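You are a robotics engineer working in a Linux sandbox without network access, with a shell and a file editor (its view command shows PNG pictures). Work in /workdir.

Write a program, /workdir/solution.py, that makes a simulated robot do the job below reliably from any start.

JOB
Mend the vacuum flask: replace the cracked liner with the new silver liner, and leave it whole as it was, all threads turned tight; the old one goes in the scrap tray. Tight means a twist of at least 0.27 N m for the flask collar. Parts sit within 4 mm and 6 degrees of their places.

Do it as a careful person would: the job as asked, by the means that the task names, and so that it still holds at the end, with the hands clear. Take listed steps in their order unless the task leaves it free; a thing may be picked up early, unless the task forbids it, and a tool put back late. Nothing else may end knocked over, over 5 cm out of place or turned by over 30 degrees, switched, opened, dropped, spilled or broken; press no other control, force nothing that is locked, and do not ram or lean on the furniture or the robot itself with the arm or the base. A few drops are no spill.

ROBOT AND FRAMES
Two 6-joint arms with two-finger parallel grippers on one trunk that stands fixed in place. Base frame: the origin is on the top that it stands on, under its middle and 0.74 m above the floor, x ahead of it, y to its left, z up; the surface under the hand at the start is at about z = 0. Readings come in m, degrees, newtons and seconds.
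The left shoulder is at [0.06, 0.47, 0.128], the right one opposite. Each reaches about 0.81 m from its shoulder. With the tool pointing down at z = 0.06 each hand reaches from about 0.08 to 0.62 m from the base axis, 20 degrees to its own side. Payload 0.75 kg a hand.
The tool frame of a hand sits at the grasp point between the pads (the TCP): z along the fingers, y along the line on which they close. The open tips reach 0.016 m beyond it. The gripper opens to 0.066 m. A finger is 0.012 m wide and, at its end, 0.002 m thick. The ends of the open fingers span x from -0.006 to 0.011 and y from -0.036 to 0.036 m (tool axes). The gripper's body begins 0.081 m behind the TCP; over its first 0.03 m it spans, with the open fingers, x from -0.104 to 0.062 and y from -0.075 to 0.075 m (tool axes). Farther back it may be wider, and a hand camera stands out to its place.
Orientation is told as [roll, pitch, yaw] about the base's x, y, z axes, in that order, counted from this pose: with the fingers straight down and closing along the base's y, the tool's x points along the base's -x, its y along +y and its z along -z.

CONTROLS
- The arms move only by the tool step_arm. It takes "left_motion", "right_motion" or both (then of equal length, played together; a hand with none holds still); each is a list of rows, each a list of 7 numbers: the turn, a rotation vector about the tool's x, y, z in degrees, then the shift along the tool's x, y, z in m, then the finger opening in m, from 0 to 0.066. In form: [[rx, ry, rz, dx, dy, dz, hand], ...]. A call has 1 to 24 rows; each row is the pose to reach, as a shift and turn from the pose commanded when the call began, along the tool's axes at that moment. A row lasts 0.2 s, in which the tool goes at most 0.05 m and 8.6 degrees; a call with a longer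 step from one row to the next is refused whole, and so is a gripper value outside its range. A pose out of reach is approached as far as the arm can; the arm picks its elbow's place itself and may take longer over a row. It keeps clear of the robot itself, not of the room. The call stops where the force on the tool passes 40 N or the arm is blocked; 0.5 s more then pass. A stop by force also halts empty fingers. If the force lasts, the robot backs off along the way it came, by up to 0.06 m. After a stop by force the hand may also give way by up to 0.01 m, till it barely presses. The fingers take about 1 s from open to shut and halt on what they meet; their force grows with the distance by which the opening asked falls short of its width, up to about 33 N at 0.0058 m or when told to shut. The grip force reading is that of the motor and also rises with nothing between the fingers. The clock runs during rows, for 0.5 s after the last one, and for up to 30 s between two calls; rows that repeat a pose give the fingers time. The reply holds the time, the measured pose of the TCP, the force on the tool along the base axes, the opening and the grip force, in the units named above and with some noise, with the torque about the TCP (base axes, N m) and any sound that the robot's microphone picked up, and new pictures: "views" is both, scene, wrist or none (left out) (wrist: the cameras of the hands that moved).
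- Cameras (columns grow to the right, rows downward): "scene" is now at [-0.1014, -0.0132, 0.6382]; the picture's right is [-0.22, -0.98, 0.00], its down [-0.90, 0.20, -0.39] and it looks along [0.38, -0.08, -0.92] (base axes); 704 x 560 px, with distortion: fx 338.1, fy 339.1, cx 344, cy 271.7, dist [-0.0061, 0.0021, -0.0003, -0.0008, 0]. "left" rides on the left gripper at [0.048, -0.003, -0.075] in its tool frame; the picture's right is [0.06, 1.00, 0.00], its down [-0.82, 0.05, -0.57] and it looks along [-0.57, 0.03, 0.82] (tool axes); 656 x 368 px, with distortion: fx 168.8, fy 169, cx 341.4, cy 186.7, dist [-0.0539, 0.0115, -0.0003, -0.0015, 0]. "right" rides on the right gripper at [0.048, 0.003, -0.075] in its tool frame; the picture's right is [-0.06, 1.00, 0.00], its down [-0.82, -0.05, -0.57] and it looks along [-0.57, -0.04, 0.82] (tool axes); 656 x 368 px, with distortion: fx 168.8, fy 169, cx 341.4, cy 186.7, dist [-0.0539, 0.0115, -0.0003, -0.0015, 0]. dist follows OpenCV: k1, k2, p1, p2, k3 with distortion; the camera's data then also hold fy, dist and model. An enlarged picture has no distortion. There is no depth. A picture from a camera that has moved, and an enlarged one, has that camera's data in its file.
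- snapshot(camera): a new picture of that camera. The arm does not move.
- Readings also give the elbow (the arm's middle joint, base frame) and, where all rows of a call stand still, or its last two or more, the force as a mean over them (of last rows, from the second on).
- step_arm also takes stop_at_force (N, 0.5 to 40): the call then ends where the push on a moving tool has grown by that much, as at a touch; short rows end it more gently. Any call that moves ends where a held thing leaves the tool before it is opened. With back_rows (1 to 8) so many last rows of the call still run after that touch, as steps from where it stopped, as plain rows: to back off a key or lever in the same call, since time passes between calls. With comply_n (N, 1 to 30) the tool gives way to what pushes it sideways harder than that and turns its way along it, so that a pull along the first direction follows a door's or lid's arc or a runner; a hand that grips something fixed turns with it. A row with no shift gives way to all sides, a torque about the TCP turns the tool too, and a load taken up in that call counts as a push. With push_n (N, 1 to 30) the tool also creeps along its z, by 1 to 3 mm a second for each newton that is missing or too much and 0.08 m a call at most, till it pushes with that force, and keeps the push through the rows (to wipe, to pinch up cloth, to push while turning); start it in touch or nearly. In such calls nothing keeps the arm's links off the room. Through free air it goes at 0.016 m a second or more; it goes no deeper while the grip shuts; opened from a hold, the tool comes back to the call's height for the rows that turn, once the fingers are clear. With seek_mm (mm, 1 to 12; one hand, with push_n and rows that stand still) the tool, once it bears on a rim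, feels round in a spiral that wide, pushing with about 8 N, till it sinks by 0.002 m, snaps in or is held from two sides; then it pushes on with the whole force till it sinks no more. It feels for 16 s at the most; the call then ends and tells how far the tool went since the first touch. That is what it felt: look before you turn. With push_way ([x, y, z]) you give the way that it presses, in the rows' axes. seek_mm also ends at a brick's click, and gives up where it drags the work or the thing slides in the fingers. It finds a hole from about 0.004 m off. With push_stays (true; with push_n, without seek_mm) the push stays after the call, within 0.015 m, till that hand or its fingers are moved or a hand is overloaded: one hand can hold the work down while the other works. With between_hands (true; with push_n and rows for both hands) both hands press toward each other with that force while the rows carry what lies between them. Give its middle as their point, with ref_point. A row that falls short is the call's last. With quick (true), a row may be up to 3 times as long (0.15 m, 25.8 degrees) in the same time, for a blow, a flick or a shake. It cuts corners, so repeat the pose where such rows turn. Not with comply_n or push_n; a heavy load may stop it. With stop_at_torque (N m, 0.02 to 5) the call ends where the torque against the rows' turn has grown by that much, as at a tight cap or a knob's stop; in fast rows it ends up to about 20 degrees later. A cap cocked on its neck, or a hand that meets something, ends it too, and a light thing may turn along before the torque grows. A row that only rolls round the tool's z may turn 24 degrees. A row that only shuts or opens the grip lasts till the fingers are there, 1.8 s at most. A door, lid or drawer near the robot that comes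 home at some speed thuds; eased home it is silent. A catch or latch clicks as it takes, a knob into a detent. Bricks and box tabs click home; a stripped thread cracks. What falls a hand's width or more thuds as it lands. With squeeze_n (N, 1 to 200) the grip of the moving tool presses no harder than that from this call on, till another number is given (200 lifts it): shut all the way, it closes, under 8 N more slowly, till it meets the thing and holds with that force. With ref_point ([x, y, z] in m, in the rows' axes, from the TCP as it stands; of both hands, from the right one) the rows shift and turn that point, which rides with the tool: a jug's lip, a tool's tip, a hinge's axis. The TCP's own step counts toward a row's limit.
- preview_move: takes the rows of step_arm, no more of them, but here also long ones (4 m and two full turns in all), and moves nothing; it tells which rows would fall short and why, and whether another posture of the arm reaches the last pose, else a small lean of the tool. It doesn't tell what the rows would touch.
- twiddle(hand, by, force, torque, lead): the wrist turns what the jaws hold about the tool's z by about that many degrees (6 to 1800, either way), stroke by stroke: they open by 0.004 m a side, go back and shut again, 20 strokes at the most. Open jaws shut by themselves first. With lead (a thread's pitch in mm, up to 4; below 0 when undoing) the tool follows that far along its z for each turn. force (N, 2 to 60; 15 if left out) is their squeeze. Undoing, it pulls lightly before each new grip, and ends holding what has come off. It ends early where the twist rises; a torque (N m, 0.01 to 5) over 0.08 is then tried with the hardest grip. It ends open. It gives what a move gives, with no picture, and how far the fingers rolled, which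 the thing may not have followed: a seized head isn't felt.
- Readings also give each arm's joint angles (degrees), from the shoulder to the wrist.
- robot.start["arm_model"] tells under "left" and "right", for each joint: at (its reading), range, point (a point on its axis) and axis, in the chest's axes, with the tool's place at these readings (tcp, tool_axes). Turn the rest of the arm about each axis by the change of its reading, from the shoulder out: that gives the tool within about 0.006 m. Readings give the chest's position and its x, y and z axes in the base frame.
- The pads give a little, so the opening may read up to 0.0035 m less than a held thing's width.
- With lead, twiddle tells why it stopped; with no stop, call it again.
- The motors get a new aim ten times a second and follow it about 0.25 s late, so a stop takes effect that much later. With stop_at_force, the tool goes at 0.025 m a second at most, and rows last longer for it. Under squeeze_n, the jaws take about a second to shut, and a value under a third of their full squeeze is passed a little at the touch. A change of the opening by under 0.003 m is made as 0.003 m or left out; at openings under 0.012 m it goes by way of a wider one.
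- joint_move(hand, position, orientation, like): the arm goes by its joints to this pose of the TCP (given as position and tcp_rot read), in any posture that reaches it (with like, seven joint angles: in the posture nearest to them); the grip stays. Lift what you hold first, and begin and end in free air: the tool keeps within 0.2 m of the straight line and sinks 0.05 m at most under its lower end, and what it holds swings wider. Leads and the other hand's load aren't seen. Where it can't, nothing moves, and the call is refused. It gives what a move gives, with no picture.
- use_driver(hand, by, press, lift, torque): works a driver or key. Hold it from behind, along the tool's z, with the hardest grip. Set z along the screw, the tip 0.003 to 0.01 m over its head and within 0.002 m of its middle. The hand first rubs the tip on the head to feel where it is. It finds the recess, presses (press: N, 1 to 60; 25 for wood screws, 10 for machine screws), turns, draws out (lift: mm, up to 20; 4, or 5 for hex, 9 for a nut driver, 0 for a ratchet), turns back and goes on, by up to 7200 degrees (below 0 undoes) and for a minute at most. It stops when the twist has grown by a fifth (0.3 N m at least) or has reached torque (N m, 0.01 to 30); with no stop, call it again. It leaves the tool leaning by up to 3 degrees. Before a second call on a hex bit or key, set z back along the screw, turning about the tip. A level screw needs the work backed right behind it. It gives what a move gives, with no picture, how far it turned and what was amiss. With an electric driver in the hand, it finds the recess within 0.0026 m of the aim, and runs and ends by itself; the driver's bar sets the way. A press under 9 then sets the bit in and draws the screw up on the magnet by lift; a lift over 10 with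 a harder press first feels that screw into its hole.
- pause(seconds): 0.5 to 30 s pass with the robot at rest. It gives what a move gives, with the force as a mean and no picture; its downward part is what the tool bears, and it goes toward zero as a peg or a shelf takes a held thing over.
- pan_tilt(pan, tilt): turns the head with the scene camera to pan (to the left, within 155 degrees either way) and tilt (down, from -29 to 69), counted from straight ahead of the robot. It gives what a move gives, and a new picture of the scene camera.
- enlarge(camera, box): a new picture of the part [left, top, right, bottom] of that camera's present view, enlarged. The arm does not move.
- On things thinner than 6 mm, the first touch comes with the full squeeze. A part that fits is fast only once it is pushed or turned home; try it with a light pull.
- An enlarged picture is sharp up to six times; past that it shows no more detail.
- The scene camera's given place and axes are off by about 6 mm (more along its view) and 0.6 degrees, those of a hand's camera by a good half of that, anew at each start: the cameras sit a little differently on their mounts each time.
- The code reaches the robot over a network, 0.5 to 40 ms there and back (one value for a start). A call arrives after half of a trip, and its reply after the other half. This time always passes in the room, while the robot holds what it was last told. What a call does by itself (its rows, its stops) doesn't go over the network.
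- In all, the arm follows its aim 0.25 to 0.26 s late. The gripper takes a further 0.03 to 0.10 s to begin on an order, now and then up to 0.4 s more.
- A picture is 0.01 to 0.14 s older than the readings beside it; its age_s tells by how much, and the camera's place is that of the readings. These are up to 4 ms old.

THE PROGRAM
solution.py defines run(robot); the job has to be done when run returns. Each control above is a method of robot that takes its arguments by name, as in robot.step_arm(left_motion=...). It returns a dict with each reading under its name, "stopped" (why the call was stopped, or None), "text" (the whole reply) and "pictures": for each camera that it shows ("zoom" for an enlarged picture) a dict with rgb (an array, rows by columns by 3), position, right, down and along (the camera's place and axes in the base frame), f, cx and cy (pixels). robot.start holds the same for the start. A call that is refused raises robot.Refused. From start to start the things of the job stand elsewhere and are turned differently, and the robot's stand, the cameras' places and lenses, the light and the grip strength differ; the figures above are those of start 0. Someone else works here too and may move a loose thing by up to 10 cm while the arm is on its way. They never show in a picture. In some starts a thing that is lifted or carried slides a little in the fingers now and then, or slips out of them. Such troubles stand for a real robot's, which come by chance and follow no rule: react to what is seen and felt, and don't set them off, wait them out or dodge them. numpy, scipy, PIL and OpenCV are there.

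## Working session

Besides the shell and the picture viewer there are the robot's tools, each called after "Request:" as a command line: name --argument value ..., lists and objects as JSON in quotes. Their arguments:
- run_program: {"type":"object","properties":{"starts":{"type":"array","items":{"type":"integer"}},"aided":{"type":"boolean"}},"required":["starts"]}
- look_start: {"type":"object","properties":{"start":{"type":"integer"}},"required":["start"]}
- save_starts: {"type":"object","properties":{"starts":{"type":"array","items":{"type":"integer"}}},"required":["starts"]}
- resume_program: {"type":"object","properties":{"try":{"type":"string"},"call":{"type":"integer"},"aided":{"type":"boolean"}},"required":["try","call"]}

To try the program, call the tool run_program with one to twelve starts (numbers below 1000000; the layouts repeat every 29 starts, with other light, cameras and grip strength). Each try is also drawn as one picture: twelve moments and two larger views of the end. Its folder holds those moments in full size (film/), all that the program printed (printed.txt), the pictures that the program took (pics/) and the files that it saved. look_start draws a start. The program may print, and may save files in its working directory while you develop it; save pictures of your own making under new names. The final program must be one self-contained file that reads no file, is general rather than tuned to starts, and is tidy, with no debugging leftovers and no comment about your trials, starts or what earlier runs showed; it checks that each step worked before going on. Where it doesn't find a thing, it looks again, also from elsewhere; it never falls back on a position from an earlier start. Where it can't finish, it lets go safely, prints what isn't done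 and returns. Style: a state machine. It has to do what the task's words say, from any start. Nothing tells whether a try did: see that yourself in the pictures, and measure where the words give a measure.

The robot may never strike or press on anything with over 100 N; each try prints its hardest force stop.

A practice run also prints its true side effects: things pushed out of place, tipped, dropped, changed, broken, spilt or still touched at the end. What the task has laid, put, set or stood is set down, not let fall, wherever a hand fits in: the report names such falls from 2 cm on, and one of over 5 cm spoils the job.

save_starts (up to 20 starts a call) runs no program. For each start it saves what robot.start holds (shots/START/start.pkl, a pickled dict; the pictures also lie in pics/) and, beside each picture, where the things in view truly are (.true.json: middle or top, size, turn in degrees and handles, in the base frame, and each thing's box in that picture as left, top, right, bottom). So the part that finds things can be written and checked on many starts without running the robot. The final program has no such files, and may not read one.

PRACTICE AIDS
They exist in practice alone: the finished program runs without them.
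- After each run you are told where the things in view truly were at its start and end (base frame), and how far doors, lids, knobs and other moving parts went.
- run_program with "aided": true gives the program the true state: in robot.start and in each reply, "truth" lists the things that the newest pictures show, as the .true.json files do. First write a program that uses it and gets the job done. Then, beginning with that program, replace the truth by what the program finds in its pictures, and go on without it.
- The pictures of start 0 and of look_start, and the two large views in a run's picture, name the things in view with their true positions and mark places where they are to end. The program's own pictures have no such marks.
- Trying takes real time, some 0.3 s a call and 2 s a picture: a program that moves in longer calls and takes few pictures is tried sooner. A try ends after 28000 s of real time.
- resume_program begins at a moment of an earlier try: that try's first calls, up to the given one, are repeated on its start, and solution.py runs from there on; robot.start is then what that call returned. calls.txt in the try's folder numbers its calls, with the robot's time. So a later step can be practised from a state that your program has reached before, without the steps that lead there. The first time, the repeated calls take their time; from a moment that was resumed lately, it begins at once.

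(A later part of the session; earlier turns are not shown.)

Request:
run_program --starts '[2,3,4,5,7,8,9,11]' --aided true

```text
start 2: the program ran to its end; ended at 1366 s after 835 calls; force stops 0; side effects: none; picture: runs/050_start2/film.png
truly, at the start (base frame, m): flask casing middle [0.253, 0.017, 0.068], turned -43.0 degrees; new silver liner middle [0.065, -0.222, 0.032], turned 178.0 degrees; flask collar middle [0.234, 0.034, 0.157], turned -43.0 degrees; flask cup middle [0.234, 0.034, 0.194], turned -43.0 degrees; scrap top [0.056, 0.189, 0.004], turned -82.0 degrees; leaflet middle [0.47, 0.081, 0.133], turned -96.0 degrees; scrap tray middle [0.056, 0.189, 0.02], turned -82.0 degrees; liner holder middle [0.202, -0.25, 0.02], turned -90.0 degrees
truly, at the end (base frame, m): flask casing middle [0.25, 0.012, 0.068], turned -50.0 degrees; flask collar middle [0.234, 0.031, 0.157], turned 155.0 degrees; flask cup middle [0.234, 0.031, 0.194], turned -75.0 degrees; cracked liner middle [0.053, 0.234, 0.092], turned 48.0 degrees; scrap top [0.056, 0.189, 0.004], turned -82.0 degrees; liner holder middle [0.202, -0.25, 0.02], turned -90.0 degrees
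Could not take the topmost part off: the right arm was stopped in row 5 (right hand): the held thing left the tool; the commanded pose is now the measured one.
The flask is mended, and the cracked liner is in the scrap tray.

start 3: the program ran to its end; ended at 1446 s after 890 calls; force stops 0; side effects: none; picture: runs/050_start3/film.png
truly, at the start (base frame, m): flask casing middle [0.093, -0.133, 0.068], turned -143.0 degrees; new silver liner middle [0.14, 0.019, 0.088], turned -12.0 degrees; flask collar middle [0.113, -0.118, 0.157], turned -143.0 degrees; flask cup middle [0.113, -0.118, 0.194], turned -143.0 degrees; scrap top [0.199, 0.226, 0.004], turned -62.0 degrees; liner holder middle [0.152, -0.3, 0.02], turned -90.0 degrees; scrap tray middle [0.199, 0.226, 0.02], turned -62.0 degrees; leaflet middle [0.451, -0.048, 0.133], turned -88.0 degrees
truly, at the end (base frame, m): flask casing middle [0.092, -0.136, 0.068], turned -139.0 degrees; new silver liner middle [0.112, -0.12, 0.1], turned 164.0 degrees; flask collar middle [0.111, -0.119, 0.157], turned -57.0 degrees; flask cup middle [0.111, -0.119, 0.194], turned -163.0 degrees; cracked liner middle [0.179, 0.271, 0.092], turned 89.0 degrees; scrap top [0.199, 0.226, 0.004], turned -62.0 degrees; liner holder middle [0.152, -0.3, 0.02], turned -90.0 degrees; scrap tray middle [0.199, 0.226, 0.02], turned -62.0 degrees
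Could not put the next part in: the new liner does not go in.
The flask is mended, and the cracked liner is in the scrap tray.

start 4: the program ran to its end; ended at 1166 s after 706 calls; force stops 0; side effects: none; picture: runs/050_start4/film.png
truly, at the start (base frame, m): flask casing middle [0.229, -0.088, 0.068], turned -58.0 degrees; new silver liner middle [0.328, -0.229, 0.088], turned -3.0 degrees; flask collar middle [0.215, -0.067, 0.157], turned -58.0 degrees; flask cup middle [0.215, -0.067, 0.194], turned -58.0 degrees; scrap top [0.187, 0.226, 0.004], turned -58.0 degrees; scrap tray middle [0.187, 0.226, 0.02], turned -58.0 degrees; leaflet middle [0.498, -0.021, 0.133], turned -85.0 degrees; liner holder middle [0.202, -0.3, 0.02], turned -90.0 degrees
truly, at the end (base frame, m): flask casing middle [0.227, -0.093, 0.068], turned -62.0 degrees; new silver liner middle [0.216, -0.072, 0.1], turned -132.0 degrees; flask collar middle [0.215, -0.071, 0.157], turned 93.0 degrees; flask cup middle [0.215, -0.071, 0.194], turned -58.0 degrees; cracked liner middle [0.159, 0.259, 0.092], turned 81.0 degrees; scrap top [0.187, 0.226, 0.004], turned -58.0 degrees; liner holder middle [0.202, -0.3, 0.02], turned -90.0 degrees; scrap tray middle [0.187, 0.226, 0.02], turned -58.0 degrees
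The flask is mended, and the cracked liner is in the scrap tray.

start 5: the program ran to its end; ended at 1434 s after 858 calls; force stops 0; side effects: none; picture: runs/050_start5/film.png
truly, at the start (base frame, m): flask casing middle [0.233, -0.012, 0.068], turned -133.0 degrees; new silver liner middle [0.09, -0.196, 0.088], turned 85.0 degrees; flask collar middle [0.25, 0.006, 0.157], turned -133.0 degrees; flask cup middle [0.25, 0.006, 0.194], turned -133.0 degrees; scrap top [0.086, 0.206, 0.004], turned -100.0 degrees; leaflet middle [0.466, 0.017, 0.133], turned -85.0 degrees; scrap tray middle [0.086, 0.206, 0.02], turned -100.0 degrees; liner holder middle [0.202, -0.25, 0.02], turned -90.0 degrees
truly, at the end (base frame, m): flask casing middle [0.227, -0.01, 0.068], turned -153.0 degrees; flask collar middle [0.25, 0.002, 0.157], turned 74.0 degrees; flask cup middle [0.25, 0.002, 0.194], turned -135.0 degrees; cracked liner middle [0.079, 0.156, 0.092], turned 50.0 degrees; liner holder middle [0.202, -0.25, 0.02], turned -90.0 degrees; scrap tray middle [0.086, 0.206, 0.02], turned -100.0 degrees
Could not make the topmost part fast: the right arm was stopped in row 13 (right hand): the held thing left the tool; the commanded pose is now the measured one.
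Could not make the topmost part fast: the collar is not where it should be.
Could not put the next part in: the cup is not where it should be.
Could not put the next part in: the cup does not show in the fingers.
The flask is mended, and the cracked liner is in the scrap tray.

start 7: the program ran to its end; ended at 1447 s after 868 calls; force stops 0; side effects: none; picture: runs/050_start7/film.png
truly, at the start (base frame, m): flask casing middle [0.142, -0.03, 0.068], turned -110.0 degrees; new silver liner middle [0.059, -0.165, 0.088], turned -15.0 degrees; flask collar middle [0.151, -0.006, 0.157], turned -110.0 degrees; flask cup middle [0.151, -0.006, 0.194], turned -110.0 degrees; scrap top [0.173, 0.236, 0.004], turned -73.0 degrees; leaflet middle [0.435, 0.022, 0.133], turned -91.0 degrees; scrap tray middle [0.173, 0.236, 0.02], turned -73.0 degrees; liner holder middle [0.152, -0.3, 0.02], turned -90.0 degrees
truly, at the end (base frame, m): flask casing middle [0.138, -0.028, 0.068], turned -123.0 degrees; flask collar middle [0.152, -0.007, 0.157], turned 68.0 degrees; flask cup middle [0.152, -0.007, 0.194], turned -172.0 degrees; cracked liner middle [0.168, 0.283, 0.092], turned 93.0 degrees; scrap top [0.173, 0.236, 0.004], turned -73.0 degrees; liner holder middle [0.152, -0.3, 0.02], turned -90.0 degrees; scrap tray middle [0.173, 0.236, 0.02], turned -73.0 degrees
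Could not put the cracked liner in the scrap tray: the cracked liner does not come down on its place.
Could not put the cracked liner in the scrap tray: the cracked liner does not come down on its place.
Could not make the topmost part fast: the right arm was stopped in row 15 (right hand): the held thing left the tool; the commanded pose is now the measured one.
The flask is mended, and the cracked liner is in the scrap tray.

start 8: the program ran to its end; ended at 2972 s after 1571 calls; force stops 0; side effects: none; picture: runs/050_start8/film.png
truly, at the start (base frame, m): flask casing middle [0.221, -0.061, 0.068], turned -58.0 degrees; new silver liner middle [0.335, -0.252, 0.088], turned 162.0 degrees; flask collar middle [0.208, -0.04, 0.157], turned -58.0 degrees; flask cup middle [0.208, -0.04, 0.194], turned -58.0 degrees; scrap top [0.08, 0.207, 0.004], turned -96.0 degrees; leaflet middle [0.442, 0.06, 0.133], turned -93.0 degrees; liner holder middle [0.202, -0.25, 0.02], turned -90.0 degrees; scrap tray middle [0.08, 0.207, 0.02], turned -96.0 degrees
truly, at the end (base frame, m): flask casing middle [0.217, -0.063, 0.068], turned -66.0 degrees; new silver liner middle [0.207, -0.04, 0.1], turned 90.0 degrees; flask collar middle [0.206, -0.04, 0.157], turned -168.0 degrees; flask cup middle [0.206, -0.04, 0.194], turned -57.0 degrees; cracked liner middle [0.088, 0.259, 0.092], turned 54.0 degrees; scrap top [0.081, 0.206, 0.004], turned -96.0 degrees; liner holder middle [0.202, -0.25, 0.02], turned -90.0 degrees; scrap tray middle [0.081, 0.206, 0.02], turned -96.0 degrees
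Could not make the topmost part fast: the collar does not run down its thread.
Could not make the topmost part fast: the right arm was stopped in row 22 (right hand): the held thing left the tool; the commanded pose is now the measured one.
Could not make the topmost part fast: the collar does not run down its thread.
Could not make the topmost part fast: the collar does not run down its thread.
Could not make the topmost part fast: the collar does not run down its thread.
The flask is mended, and the cracked liner is in the scrap tray.

start 9: the program ran to its end; ended at 2126 s after 1241 calls; force stops 0; side effects: none; picture: runs/050_start9/film.png
truly, at the start (base frame, m): flask casing middle [0.196, -0.123, 0.068], turned -92.0 degrees; new silver liner middle [0.027, -0.218, 0.088], turned 73.0 degrees; flask collar middle [0.197, -0.098, 0.157], turned -92.0 degrees; flask cup middle [0.197, -0.098, 0.194], turned -92.0 degrees; scrap top [0.033, 0.193, 0.004], turned -92.0 degrees; liner holder middle [0.152, -0.3, 0.02], turned -90.0 degrees; leaflet middle [0.402, -0.03, 0.133], turned -79.0 degrees
truly, at the end (base frame, m): flask casing middle [0.198, -0.117, 0.068], turned -93.0 degrees; flask collar middle [0.2, -0.092, 0.157], turned 73.0 degrees; flask cup middle [0.2, -0.092, 0.194], turned -94.0 degrees; cracked liner middle [0.032, 0.233, 0.092], turned 46.0 degrees; scrap top [0.033, 0.193, 0.004], turned -92.0 degrees; liner holder middle [0.152, -0.3, 0.02], turned -90.0 degrees
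Could not put the next part in: the new liner does not go in.
Could not put the next part in: the casing is not where it should be.
Could not make the topmost part fast: the collar does not run down its thread.
Could not make the topmost part fast: the right arm was stopped in row 24 (right hand): the held thing left the tool; the commanded pose is now the measured one.
Could not make the topmost part fast: the collar is not where it should be.
The flask is mended, and the cracked liner is in the scrap tray.

start 11: the program ran to its end; ended at 1363 s after 835 calls; force stops 0; side effects: none; picture: runs/050_start11/film.png
truly, at the start (base frame, m): flask casing middle [0.156, -0.098, 0.068], turned -46.0 degrees; new silver liner middle [0.269, -0.33, 0.088], turned -88.0 degrees; flask collar middle [0.138, -0.08, 0.157], turned -46.0 degrees; flask cup middle [0.138, -0.08, 0.194], turned -46.0 degrees; scrap top [0.158, 0.133, 0.004], turned -96.0 degrees; liner holder middle [0.202, -0.25, 0.02], turned -90.0 degrees; leaflet middle [0.381, -0.004, 0.133], turned -88.0 degrees
truly, at the end (base frame, m): flask casing middle [0.152, -0.098, 0.068], turned -46.0 degrees; flask collar middle [0.135, -0.08, 0.157], turned -176.0 degrees; flask cup middle [0.135, -0.08, 0.194], turned -29.0 degrees; cracked liner middle [0.166, 0.177, 0.092], turned 68.0 degrees; scrap top [0.158, 0.133, 0.004], turned -96.0 degrees; liner holder middle [0.202, -0.25, 0.02], turned -90.0 degrees
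Could not take the topmost part off: the cup does not show in the fingers.
Could not put the next part in: the cup does not show in the fingers.
The flask is mended, and the cracked liner is in the scrap tray.
```

```bash
cd /workdir; cat src/80_job.py
```

```text
# --------------------------------------------------------------------------------------
# The job
# --------------------------------------------------------------------------------------

class State(Enum):
    START = "take the arms over"
    SURVEY = "find everything on the bench"
    CALIBRATE = "learn the arms' errors"
    PLAN = "choose where to work"
    MAKE_HANDY = "stand a loose part where it is handy"
    BRING_FLASK = "bring the flask to the work place"
    STEADY = "take the flask's handle"
    TAKE_OFF = "take the topmost part off"
    SCRAP = "put the cracked liner in the scrap tray"
    PUT_ON = "put the next part in"
    FASTEN = "make the topmost part fast"
    RETURN_FLASK = "put the flask back"
    CHECK = "check the result"
    RECOVER = "free the hands"
    GIVE_UP = "stop safely"
    DONE = "done"


class Job:
    """The state machine.  Each state's method does one checked step and gives the next state."""
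    MOST_TROUBLES = 12
    HANDLE_GAPS = (0.007, 0.017)
    SPIN_END = 160.0
    # Wrist torque readings; the joint's own friction makes up about 0.1 N m of them.
    SEATED_TORQUE, TIGHT_ENOUGH, TIGHT_AIM = 0.3, 0.46, 0.6

    def __init__(self, robot):
        self.rig, self.room = Rig(robot), Room()
        self.hands = left, right = [Hand(self.rig, side, self.room) for side in ("left", "right")]
        left.other, right.other = right, left
        self.worker = self.steadier = self.station = self.home = self.scene = self.collar_level = None
        self.calibrated, self.doubted = [], {FLASK}
        self.steadying, self.fastened, self.returned = False, True, False
        self.turned = 0.0
        self.spare_moves, self.troubles = 8, 0

    def run(self, state):
        while state is not State.DONE:
            try:
                state = getattr(self, state.name.lower())()
            except Trouble as trouble:
                print(f"Could not {state.value}: {trouble}.")
                self.troubles += 1
                state = State.RECOVER if self.troubles < self.MOST_TROUBLES else State.GIVE_UP

    def next_step(self):
        """The state that follows from what is known to be where."""
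        room = self.room
        if len(self.calibrated) < 2:
            return State.CALIBRATE
        if self.station is None:
            return State.PLAN
        if room.inside == [OLD_LINER] or (OLD_LINER in room.loose and not room.in_tray(OLD_LINER)):
            return State.SCRAP
        if self.unhandy_part():
            return State.MAKE_HANDY
        if OLD_LINER in room.inside:
            if CUP in room.inside and not self.steadying and self.spare_moves and self.is_off_station():
                return State.BRING_FLASK
            return State.TAKE_OFF if self.steadying else State.STEADY
        if CUP in room.inside:
            return State.FASTEN if not self.fastened else State.CHECK if self.returned else State.RETURN_FLASK
        if not self.steadying:
            return State.STEADY
        return State.PUT_ON if self.fastened else State.FASTEN

    def is_off_station(self):
        return (norm((self.room.flask.foot - self.station.foot)[:2]) > 0.025
                or abs(wrap(self.room.handle - self.station.handle)) > 15)

    def unhandy_part(self):
        """A loose part that lies on its side, is in the way or is hard for the worker to get at."""
        room, station = self.room, self.station
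        for part, pose in room.loose.items():
            if part is not OLD_LINER and (pose.tilt > 10 or self.spare_moves and (
                    (not self.steadying and in_the_way(pose.foot, room.flask.foot, station.foot, station.handle) > 0.3
                     and part is NEW_LINER)
                    or self.worker.grasp_costs(part, pose, YAWS, 0.0, 0.06, [part, "other arm"]).min() > 1.2)):
                return part
        return None

    # ---- states

    def start(self):
        for hand in self.hands:
            hand.take_over()
        return State.SURVEY

    def survey(self):
        room = self.room
        for hand in self.free_hands():
            hand.rest()
        for part in room.astray():
            if part in room.next_in_line():
                self.look_into_flask(part, part.depth)
                if self.see_in_flask(part):
                    room.inside.append(part)
                    self.fastened = OLD_LINER in room.inside or part not in (SEAL, COLLAR, CUP)
                self.worker.rest()
        self.search([*room.astray(), *self.doubted])
        if self.worker is None:
            self.steadier, self.worker = self.hands if room.tray.middle[1] > 0 else self.hands[::-1]
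        return self.next_step()

    def calibrate(self):
        room = self.room
        hand = self.steadier if self.calibrated else self.worker
        if not hand.find_own_camera():
            hand.withdraw(0.04)
            raise Trouble(f"the {hand.side} fingertips do not show clearly")
        place, sightings = room.flask.foot, []
        for position, axes in plan_views(hand, room.flask, 4):
            hand.approach(position, axes, within=0.01)
            _, fit = self.fit_in_flask(hand, (CASING, COLLAR, CUP), 0.03, 5.0, 0.012, margin=0.055)
            sightings.append((hand.posture, hand.in_tool(fit.pose)))
            if hand.calibrate(sightings, place) > 1.8:
                hand.link.offsets = np.zeros(6)
                raise Trouble("the looks at the flask do not agree")
            room.flask = realigned(hand.from_tool(sightings[-1][1]), FLASK.touch, UP)
        self.calibrated.append(hand)
        hand.rest()
        return self.next_step()

    def plan(self):
        self.station, self.home = plan_station(self.room, self.worker, self.steadier), self.room.flask.foot
        return State.SURVEY

    def make_handy(self):
        part = self.unhandy_part()
        self.spare_moves = max(self.spare_moves - 1, 0)
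        self.let_handle_go()
        hand, yaw, lean, spot = plan_carry(self.hands, part, self.room.loose[part], *self.free_spots(self.worker, part),
                                           None, [part, "other arm"])
        self.fetch(hand, part, yaw, lean)
        self.room.loose[part] = hand.set_down(spot)
        return State.SURVEY

    def bring_flask(self):
        self.spare_moves -= 1
        self.carry_flask(self.station.foot, self.station.handle - self.room.handle)
        return State.SURVEY

    def steady(self):
        room, hand = self.room, self.steadier
        costs = handle_costs(hand, room.flask.foot, np.array(room.handle), ["flask"])
        if not np.isfinite(costs.min()):
            raise Trouble("the handle is out of reach")
        lean = HANDLE_LEANS[np.argmin(costs)]
        position, axes = hand_on_handle(room.flask.foot, room.handle, lean)
        hand.approach(position, axes, -0.06 * axes[:, 2])
        for reach in (0.02, 0.008):
            handle, clearness = find_handle(self.see_flask(hand, reach), room.flask, [(CASING.shape, room.flask)])
            if clearness < 0.15:
                raise Trouble("the handle does not show")
            room.handle, expected = handle, room.handle
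            if abs(wrap(handle - expected)) > 25:
                raise Trouble("the handle points another way")
            position, axes = hand_on_handle(room.flask.foot, handle, lean)
            hand.slide(position - 0.045 * axes[:, 2], axes, within=0.001)
        hand.slide(position, axes, within=0.001, pace=0.25)
        hand.grip(0.0)
        if not self.holds_handle():
            raise Trouble("the fingers did not close on the handle")
        self.steadying = True
        return self.next_step()

    def take_off(self):
        hand, part = self.worker, self.room.inside[-1]
        self.draw_out(hand, SEAL_ACROSS if part is SEAL else part, LEANS[:1])
        self.park(hand)
        self.settle_flask()
        return State.SURVEY

    def scrap(self):
        room, hand = self.room, self.steadier
        self.let_handle_go()
        spot = scrap_spot(room, self.station.scrap).foot
        if OLD_LINER in room.inside:
            self.draw_out(hand, OLD_LINER, LEANS[:5])
        else:
            hand, yaw, lean, _ = plan_carry(self.hands, OLD_LINER, room.loose[OLD_LINER], spot[None], np.zeros(1), None,
                                            [OLD_LINER, "tray", "other arm"])
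            self.fetch(hand, OLD_LINER, yaw, lean)
        room.loose[OLD_LINER] = hand.set_down(spot, depth=TRAY_RIM, without=["tray"])
        return State.SURVEY

    def put_on(self):
        room, hand = self.room, self.worker
        part = room.next_in_line()[0]
        yaw = self.look_into_flask(part)
        self.see_flask(hand, 0.02)
        # The collar comes down on the top of its thread; the seal is let go once it is round the neck.
        rest = {COLLAR: THREAD_LENGTH, SEAL: SEAL.depth - SEAL_LAP}.get(part, 0.0)
        target, depth = (self.see_liner(hand) if part is SEAL else room.flask).raised(part.seat + rest), part.depth - rest
        self.fetch(hand, part, *hand.best_grasp(part, room.loose[part], LEANS[:1], 0.05, [part]))
        for _ in range(3):
            hand.bring_over(target, depth, [yaw - bearing(-hand.axes[:, 0])], ["flask"])
            short = hand.lower(target, depth)
            if part is SEAL:
                short = 2 * norm(hand.check_hold().foot - target.foot)
            if short < 0.006:
                break
            self.lift_clear(hand)
        else:
            raise Trouble(f"the {part.name} does not go in")
        room.inside.append(part)
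        self.fastened = part not in (SEAL, COLLAR, CUP)
        hand.leave()
        return State.SURVEY if self.fastened else State.FASTEN

    def fasten(self):
        {SEAL: self.seat_seal, COLLAR: self.screw_collar_on, CUP: self.press_cup}[self.room.inside[-1]]()
        self.fastened = True
        self.settle_flask()
        return State.SURVEY

    def return_flask(self):
        self.let_handle_go()
        self.returned = True
        if self.scene.is_bare(self.home[None], 0.04)[0] or norm(self.home - self.room.flask.foot) < 0.2:
            self.carry_flask(at_height(self.home, 0), -self.turned)
        return State.SURVEY

    def check(self):
        self.search([FLASK, OLD_LINER])
        if not self.room.in_tray(OLD_LINER):
            raise Trouble("the cracked liner is not in the tray")
        print("The flask is mended, and the cracked liner is in the scrap tray.")
        return State.DONE

    def recover(self):
        self.steadying = self.steadying and self.holds_handle()
        for hand in self.free_hands():
            self.empty(hand)
        return State.SURVEY

    def give_up(self):
        room, self.steadying = self.room, False
        for action in (self.empty, Hand.rest):
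            for hand in self.hands:
                with suppress(Trouble):
                    action(hand)
        undone = [f"the {part.name} is not in the flask" for part in (NEW_LINER, *TOP_PARTS) if part not in room.inside]
        if not (OLD_LINER in room.loose and room.in_tray(OLD_LINER)):
            undone.append("the cracked liner is not in the scrap tray")
        if not self.fastened:
            undone.append(f"the {room.inside[-1].name} is not fast")
        print(f"Not done: {'; '.join(undone) or 'the result could not be checked'}.")
        return State.DONE

    # ---- finding things on the bench

    def look_round(self, pan, tilt):
        view = self.rig.look(pan, tilt)
        view.hide(solid_corners(MAST))
        return Survey(view, partial(self.rig.zoom, "scene", view), self.room, self.hands)

    def outlooks(self):
        """Surveys from ever new places: those of the head, then those of the hands."""
        self.scene = self.look_round(0, 69)
        yield self.scene
        self.let_handle_go()
        for pan in (35, -35):
            yield self.look_round(pan, 62)
        for hand in self.hands if self.room.bench else ():
            for position, axes in plan_overviews(hand):
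                hand.approach(position, axes, within=0.015)
                yield Survey(hand.look(None), hand.look, self.room, self.hands)
            hand.rest()

    def search(self, wanted):
        """See whether the tall things still stand where they did, and look on till those wanted are found."""
        room, wanted = self.room, set(wanted)
        watched = {NEW_LINER, OLD_LINER}.intersection(room.loose) | (set() if self.steadying else {FLASK})
        for scene in self.outlooks():
            if room.bench is None:
                room.bench = scene.find_bench()
                if room.bench is None:
                    continue
                room.walls = scene.find_walls(room.bench)
            room.leaflet = room.leaflet or scene.find_leaflet()
            room.tray = scene.find_tray() or room.tray
            room.holder = scene.find_holder() or room.holder
            for part in (FLASK, *PARTS.values()):
                if part in wanted | watched and (self.find_flask(scene) if part is FLASK else self.find_part(scene, part)):
                    wanted.discard(part)
                    self.doubted.discard(part)
            if room.tray and not wanted:
                break
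            watched = set()
        else:
            raise Trouble(f"the {wanted.pop().name if wanted else 'tray'} is nowhere to be seen")
        for hand in self.free_hands():
            hand.rest()

    def find_flask(self, scene):
        room = self.room
        shape = stacked(CASING, *(part for part in room.inside if part in TOP_PARTS))
        for guess in scene.guesses(shape, room.flask, attitudes_of(FLASK)[:1], ["flask"]):
            view, fit, pose = scene.closer_look(shape, guess)
            if fit.support > SEEN:
                handle, clearness = find_handle(view, fit.pose, [(shape, fit.pose)])
                if room.flask is None or norm(pose.foot - room.flask.foot) > 0.02:
                    room.flask, room.handle = pose, bearing(pose.foot - view.origin)
                if clearness > 0.15:
                    room.handle = handle
                return True
        return False

    def find_part(self, scene, part):
        room = self.room
        known = room.loose.get(part)
        kinds = attitudes_of(part)[:None if known is None or part in self.doubted else 1]
        for guess in scene.guesses(part.shape, known, kinds, [part, "tray"]):
            _, fit, pose = scene.closer_look(part.shape, guess)
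            if fit.support > (0.55 if guess is known else 0.7 if guess.tilt < 10 else 0.6):
                if guess is not known or part in self.doubted or norm(pose.foot - known.foot) > 0.02:
                    room.loose[part] = pose
                return True
        return False

    # ---- seeing things with a hand's camera

    def look_into_flask(self, part, extra=0.0):
        """Bring the worker over the flask as if to put a part in; gives its yaw there."""
        room, hand = self.room, self.worker
        pose = Pose(room.flask.at(part.seat), UP)
        yaw, _ = hand.best_grasp(part, pose, LEANS[:1], part.depth + 0.02, ["flask"])
        position, axes = hand_on(part, pose, yaw, 0.0)
        height = max(room.flask_top(), part.seat + part.shape.top) + 0.035 + extra
        hand.approach(position, axes, UP * (height - position[2]))
        return yaw

    def fit_in_flask(self, hand, parts, reach, lean, rise, margin=0.0):
        """Fit some of the flask's parts together; the pose is told as that of the flask's foot."""
        room, shape = self.room, stacked(*parts)
        others = [part for part in (CASING, *room.inside) if part not in parts]
        view = hand.look(envelope(shape, room.flask, max(reach + 0.006, margin)))
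        fit = fit_shape(view, shape, room.flask, reach, lean, rise,
                        blockers=[(stacked(*others), room.flask)] if others and COLLAR not in parts else ())
        if fit.support < SEEN:
            self.doubted.add(FLASK)
            raise Trouble(f"the {parts[-1].name} is not where it should be")
        return view, fit

    def see_flask(self, hand, reach):
        inside = self.room.inside
        parts = (CASING, COLLAR, inside[-1]) if CORK in inside else (CASING, COLLAR) if COLLAR in inside else (CASING,)
        view, fit = self.fit_in_flask(hand, parts, reach, 1.0, 0.003)
        self.room.flask = fit.pose
        return view

    def see_liner(self, hand):
        _, fit = self.fit_in_flask(hand, tuple(self.room.inside), 0.006, 1.0, 0.003)
        return realigned(fit.pose, SEAL.seat + 0.02, self.room.flask.axis)

    def see_in_flask(self, part):
        """The pose in which a part shows on or over its seat, if it does."""
        room, seat = self.room, self.room.flask.raised(part.seat)
        blockers = [(stacked(CASING, *(other for other in room.inside if other is not part)), room.flask)]
        view = self.worker.look(envelope(part.shape, seat.raised(0.015), 0.04))
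        fits = [fit_shape(view, part.shape, seat.raised(height), 0.005, lean, 0.008, blockers)
                for height, lean in ((0.0, 2.0), (0.017, 12.0), (0.034, 8.0))]
        fit = max(fits, key=lambda fit: fit.score)
        return fit.pose if fit.support > SEEN else None

    def locate(self, part, hand, reach):
        """Look where a part is, loose or topmost in the flask."""
        room = self.room
        if part in room.loose:
            guess = room.loose[part]
            fit = fit_shape(hand.look(envelope(part.shape, guess, reach + 0.006)), part.shape, guess, reach,
                            1.5 if guess.tilt < 10 else 5.0, 0.003 + reach / 3)
            if fit.support < SEEN:
                self.doubted.add(part)
                raise Trouble(f"the {part.name} is not where it should be")
            room.loose[part] = realigned(fit.pose, part.touch, UP) if guess.tilt < 10 else fit.pose
            return room.loose[part]
        if part is COLLAR:
            _, fit = self.fit_in_flask(hand, (COLLAR,), min(reach, 0.012), 2.0, 0.007)
            return realigned(fit.pose.raised(part.seat), part.touch, room.flask.axis)
        if part in (FLASK, CUP, CORK) or reach > 0.01:
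            self.see_flask(hand, reach)
        return (room.flask if part in (FLASK, CUP, CORK) else self.see_liner(hand)).raised(part.seat)

    # ---- moving things

    def free_hands(self):
        return [hand for hand in self.hands if not (self.steadying and hand is self.steadier)]

    def holds_handle(self):
        return self.HANDLE_GAPS[0] < self.steadier.gap < self.HANDLE_GAPS[1]

    def settle_flask(self):
        """Take the handle anew, so that a flask which was pulled askew stands flat again."""
        if self.steadying:
            self.steadier.grip(0.03)
            self.steadier.grip(0.0)
            if not self.holds_handle():
                raise Trouble("the handle has left the fingers")

    def let_handle_go(self):
        if self.steadying:
            self.steadying = False
            self.steadier.let_go()
            self.steadier.withdraw(0.06)
            self.steadier.rest()

    def free_spots(self, hand, part):
        """Spots where a hand can stand a part out of the way, and how unfit each is."""
        room, station = self.room, self.station
        spots, unfit = bench_spots(room, part.shape.radius, [part])
        reach = np.linalg.norm((spots - hand.link.shoulder)[:, :2], axis=1)
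        unfit += (in_the_way(spots, room.flask.foot, station.foot, station.handle) + np.linalg.norm(spots - station.foot, axis=1)
                  + 10 * np.abs(reach - np.clip(reach, 0.27, 0.42)) + ~self.scene.is_bare(spots, part.shape.radius + 0.01))
        spots, unfit = spots[np.argsort(unfit)[:40]], np.sort(unfit)[:40]
        load, hand.load = hand.load, None
        unfit += np.sort(hand.grasp_costs(part, Pose(spots[:, None], UP), YAWS[::2], 0.0, 0.06, [part]))[:, 3]
        hand.load = load
        if not np.isfinite(unfit.min()):
            raise Trouble(f"there is no room for the {part.name}")
        return spots, unfit

    def park(self, hand):
        """Stand the held part on a free spot."""
        part = PARTS[hand.part.name]
        spots, unfit = self.free_spots(hand, part)
        self.room.loose[part] = hand.set_down(spots[np.argmin(unfit)])

    def fetch(self, hand, part, yaw, lean):
        """Pick a loose part up from the bench."""
        room = self.room
        pose = hand.reach_for(part, room.loose[part], yaw, lean, partial(self.locate, part))
        if part is SEAL:
            # For so shallow a grip the bench is a surer gauge than the picture.
            hand.feel(hand.position - UP * (SEAL_LAP + 0.01))
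            hand.slide(hand.position + UP * SEAL_LAP, within=0.0007, pace=0.25)
        hand.close_on(part, pose)
        del room.loose[part]
        hand.slide(hand.position + UP * 0.015, within=0.003, pace=0.25)
        hand.check_hold()

    def draw_out(self, hand, part, leans):
        """Take the topmost part off the flask."""
        room = self.room
        pose = room.flask.raised(part.seat)
        yaw, lean = hand.best_grasp(part, Pose(pose.foot, UP), leans, part.depth + 0.025, ["flask"])
        pose = hand.reach_for(part, pose, yaw, lean, partial(self.locate, part))
        if part is COLLAR:
            self.unscrew_collar()
        else:
            hand.close_on(part, pose)
        room.inside.pop()
        seated = hand.position
        self.lift_clear(hand)
        if part is SEAL_ACROSS:
            if hand.gap > 0.046:
                hand.feel(seated)
                hand.leave()
                raise Trouble("the seal takes the liner along")
            # It sinks a little in the fingers as it flattens; off the neck it can be held firmly.
            hand.grip(0.0, 15)
            hand.hold = hand.hold.raised(-0.005)
        hand.check_hold()

    def lift_clear(self, hand):
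        """Draw the held part straight up out of the flask, if it is in it."""
        flask, part = self.room.flask, hand.part
        way = hand.from_tool(hand.hold).foot - flask.at(part.seat + part.depth + 0.012)
        if norm(np.cross(way, flask.axis)) < 0.03 and way @ flask.axis < 0:
            step = 0.004 if part is SEAL_ACROSS else 0.008
            if hand.feel(hand.position - flask.axis * (way @ flask.axis), step=step, give=0.03) > 0.01:
                raise Trouble(f"the {part.name} is stuck")

    def carry_flask(self, foot, angle):
        """Carry the whole flask by its cup to another place, turning it by an angle."""
        room, handle = self.room, self.room.handle
        hand, yaw, lean, _ = plan_carry(self.hands, FLASK, Pose(room.flask.foot, UP), foot[None], np.zeros(1), angle,
                                        ["flask", "other arm"])
        pose = hand.reach_for(FLASK, room.flask, yaw, lean, partial(self.locate, FLASK))
        hand.close_on(FLASK, pose)
        grip = [pose.foot + heading(handle) * reach + UP * height for reach, height in HANDLE_BALLS]
        hand.load = np.concatenate([hand.load, np.c_[(grip - hand.position) @ hand.axes, [0.016] * len(grip)]])
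        room.flask = None
        hand.slide(hand.position + UP * 0.02, within=0.003, pace=0.25)
        hand.check_hold()
        room.flask, room.handle = hand.set_down(foot, [angle]), wrap(handle + angle)
        self.turned += angle

    def empty(self, hand):
        """Set down what a hand still holds, open it and draw it back."""
        room, part = self.room, hand.part
        hand.relax()
        if hand.holding and part is not FLASK and part not in room.inside:
            with suppress(Trouble):
                self.lift_clear(hand)
                hand.slide(hand.position + UP * 0.01, within=0.004)
                self.park(hand)
        if hand.part:
            pose = hand.from_tool(hand.hold)
            if part is FLASK:
                room.flask, self.fastened = Pose(at_height(pose.foot, 0), UP), OLD_LINER in room.inside
                self.doubted.add(FLASK)
            if hand.holding and part not in room.inside:
                with suppress(Trouble):
                    hand.feel(hand.position - UP * (pose.foot[2] - part.shape.underhang(pose.axis) + 0.005), step=0.008)
        hand.let_go()
        with suppress(Trouble):
            hand.withdraw(0.045)
        hand.grip(OPEN)

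    # ---- the seal, the collar and the cup

    def seat_seal(self):
        room, hand = self.room, self.worker
        for _ in range(3):
            pose, seat = self.see_in_flask(SEAL), room.flask.raised(SEAL.seat)
            if pose is None:
                room.inside.pop()
                self.fastened = True
                raise Trouble("the seal is not on the liner's neck")
            height = np.dot(pose.foot - seat.foot, seat.axis)
            if height < 0.005 and angle_between(pose.axis, seat.axis) < 8:
                return
            slope = bearing(pose.axis - seat.axis)
            yaw = min((slope + 90, slope - 90), key=lambda yaw: abs(wrap(yaw - bearing(hand.position - hand.link.shoulder))))
            hand.press(self.see_liner(hand).at(SEAL.seat + SEAL.shape.top + height + 0.008), tool_axes(yaw), 0.042, 20)
            self.look_into_flask(SEAL)
        raise Trouble("the seal does not go down the neck")

    def grip_collar(self, spin):
        """Roll the open fingers round the collar to this wrist reading and grip it; tells how far it is undone."""
        hand = self.worker
        if hand.part:
            hand.let_go()
        hand.twist(spin - hand.posture[5])
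        pose = self.locate(COLLAR, hand, 0.008)
        position, axes = hand_on(COLLAR, pose, bearing(-hand.axes[:, 0]), 0.0)
        hand.slide(position, axes, within=0.0008)
        hand.close_on(COLLAR, pose)
        self.room.flask = pose.raised(np.dot(self.room.flask.foot - pose.foot, pose.axis))
        self.collar_level = self.collar_level or pose.foot[2]
        return pose.foot[2] - self.collar_level

    def firm_spin(self, near):
        """The wrist reading near this one at which the steadier's counter-force bears square on the pads."""
        hand = self.worker
        return near + wrap(2 * (hand.posture[5] + bearing(hand.axes[:, 0]) - self.room.handle - near)) / 2

    def unscrew_collar(self):
        for spin in [self.firm_spin(self.SPIN_END - 90)] + [self.SPIN_END] * 5:
            needed = 360 * max(THREAD_LENGTH + 0.0015 - self.grip_collar(spin), 0.001) / THREAD_PITCH
            stroke = min(needed, spin + self.SPIN_END)
            self.worker.twist(-stroke, -THREAD_PITCH * stroke / 360)
            if stroke == needed:
                return
        raise Trouble("the collar does not come undone")

    def screw_collar_on(self):
        room, hand = self.room, self.worker
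        pose, stroke = room.flask.raised(COLLAR.seat + THREAD_LENGTH), 2 * self.SPIN_END
        hand.reach_for(COLLAR, pose, bearing(-hand.axes[:, 0]), 0.0, partial(self.locate, COLLAR))
        for _ in range(7):
            self.grip_collar(-self.SPIN_END)
            if not hand.twist(stroke, THREAD_PITCH * stroke / 360 + 0.002, 0.6, stop_at_torque=self.SEATED_TORQUE):
                if self.grip_collar(self.firm_spin(0.0)) < 0.002:
                    break
                self.grip_collar(self.SPIN_END)
                hand.twist(-stroke, -THREAD_PITCH * stroke / 360)
        else:
            raise Trouble("the collar does not run down its thread")
        torque = 0.0
        for _ in range(12):
            hand.send(hand.aim[None] + [0, 0, 0, 0, 0, 2.0])
            torque = max(torque, hand.reading("moment") @ -hand.axes[:, 2])
            if torque >= self.TIGHT_AIM or hand.gap < COLLAR.width - 0.0015:
                break
        room.flask = Pose(at_height(hand.leave().foot, room.flask.foot[2]), UP)
        if torque < self.TIGHT_ENOUGH:
            raise Trouble("the collar does not come tight")

    def press_cup(self):
        self.look_into_flask(CUP)
        self.see_flask(self.worker, 0.015)
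        self.worker.press(self.room.flask.at(FLASK.shape.top), self.worker.axes, 0.02, 35)


def run(robot):
    Job(robot).run(State.START)
```

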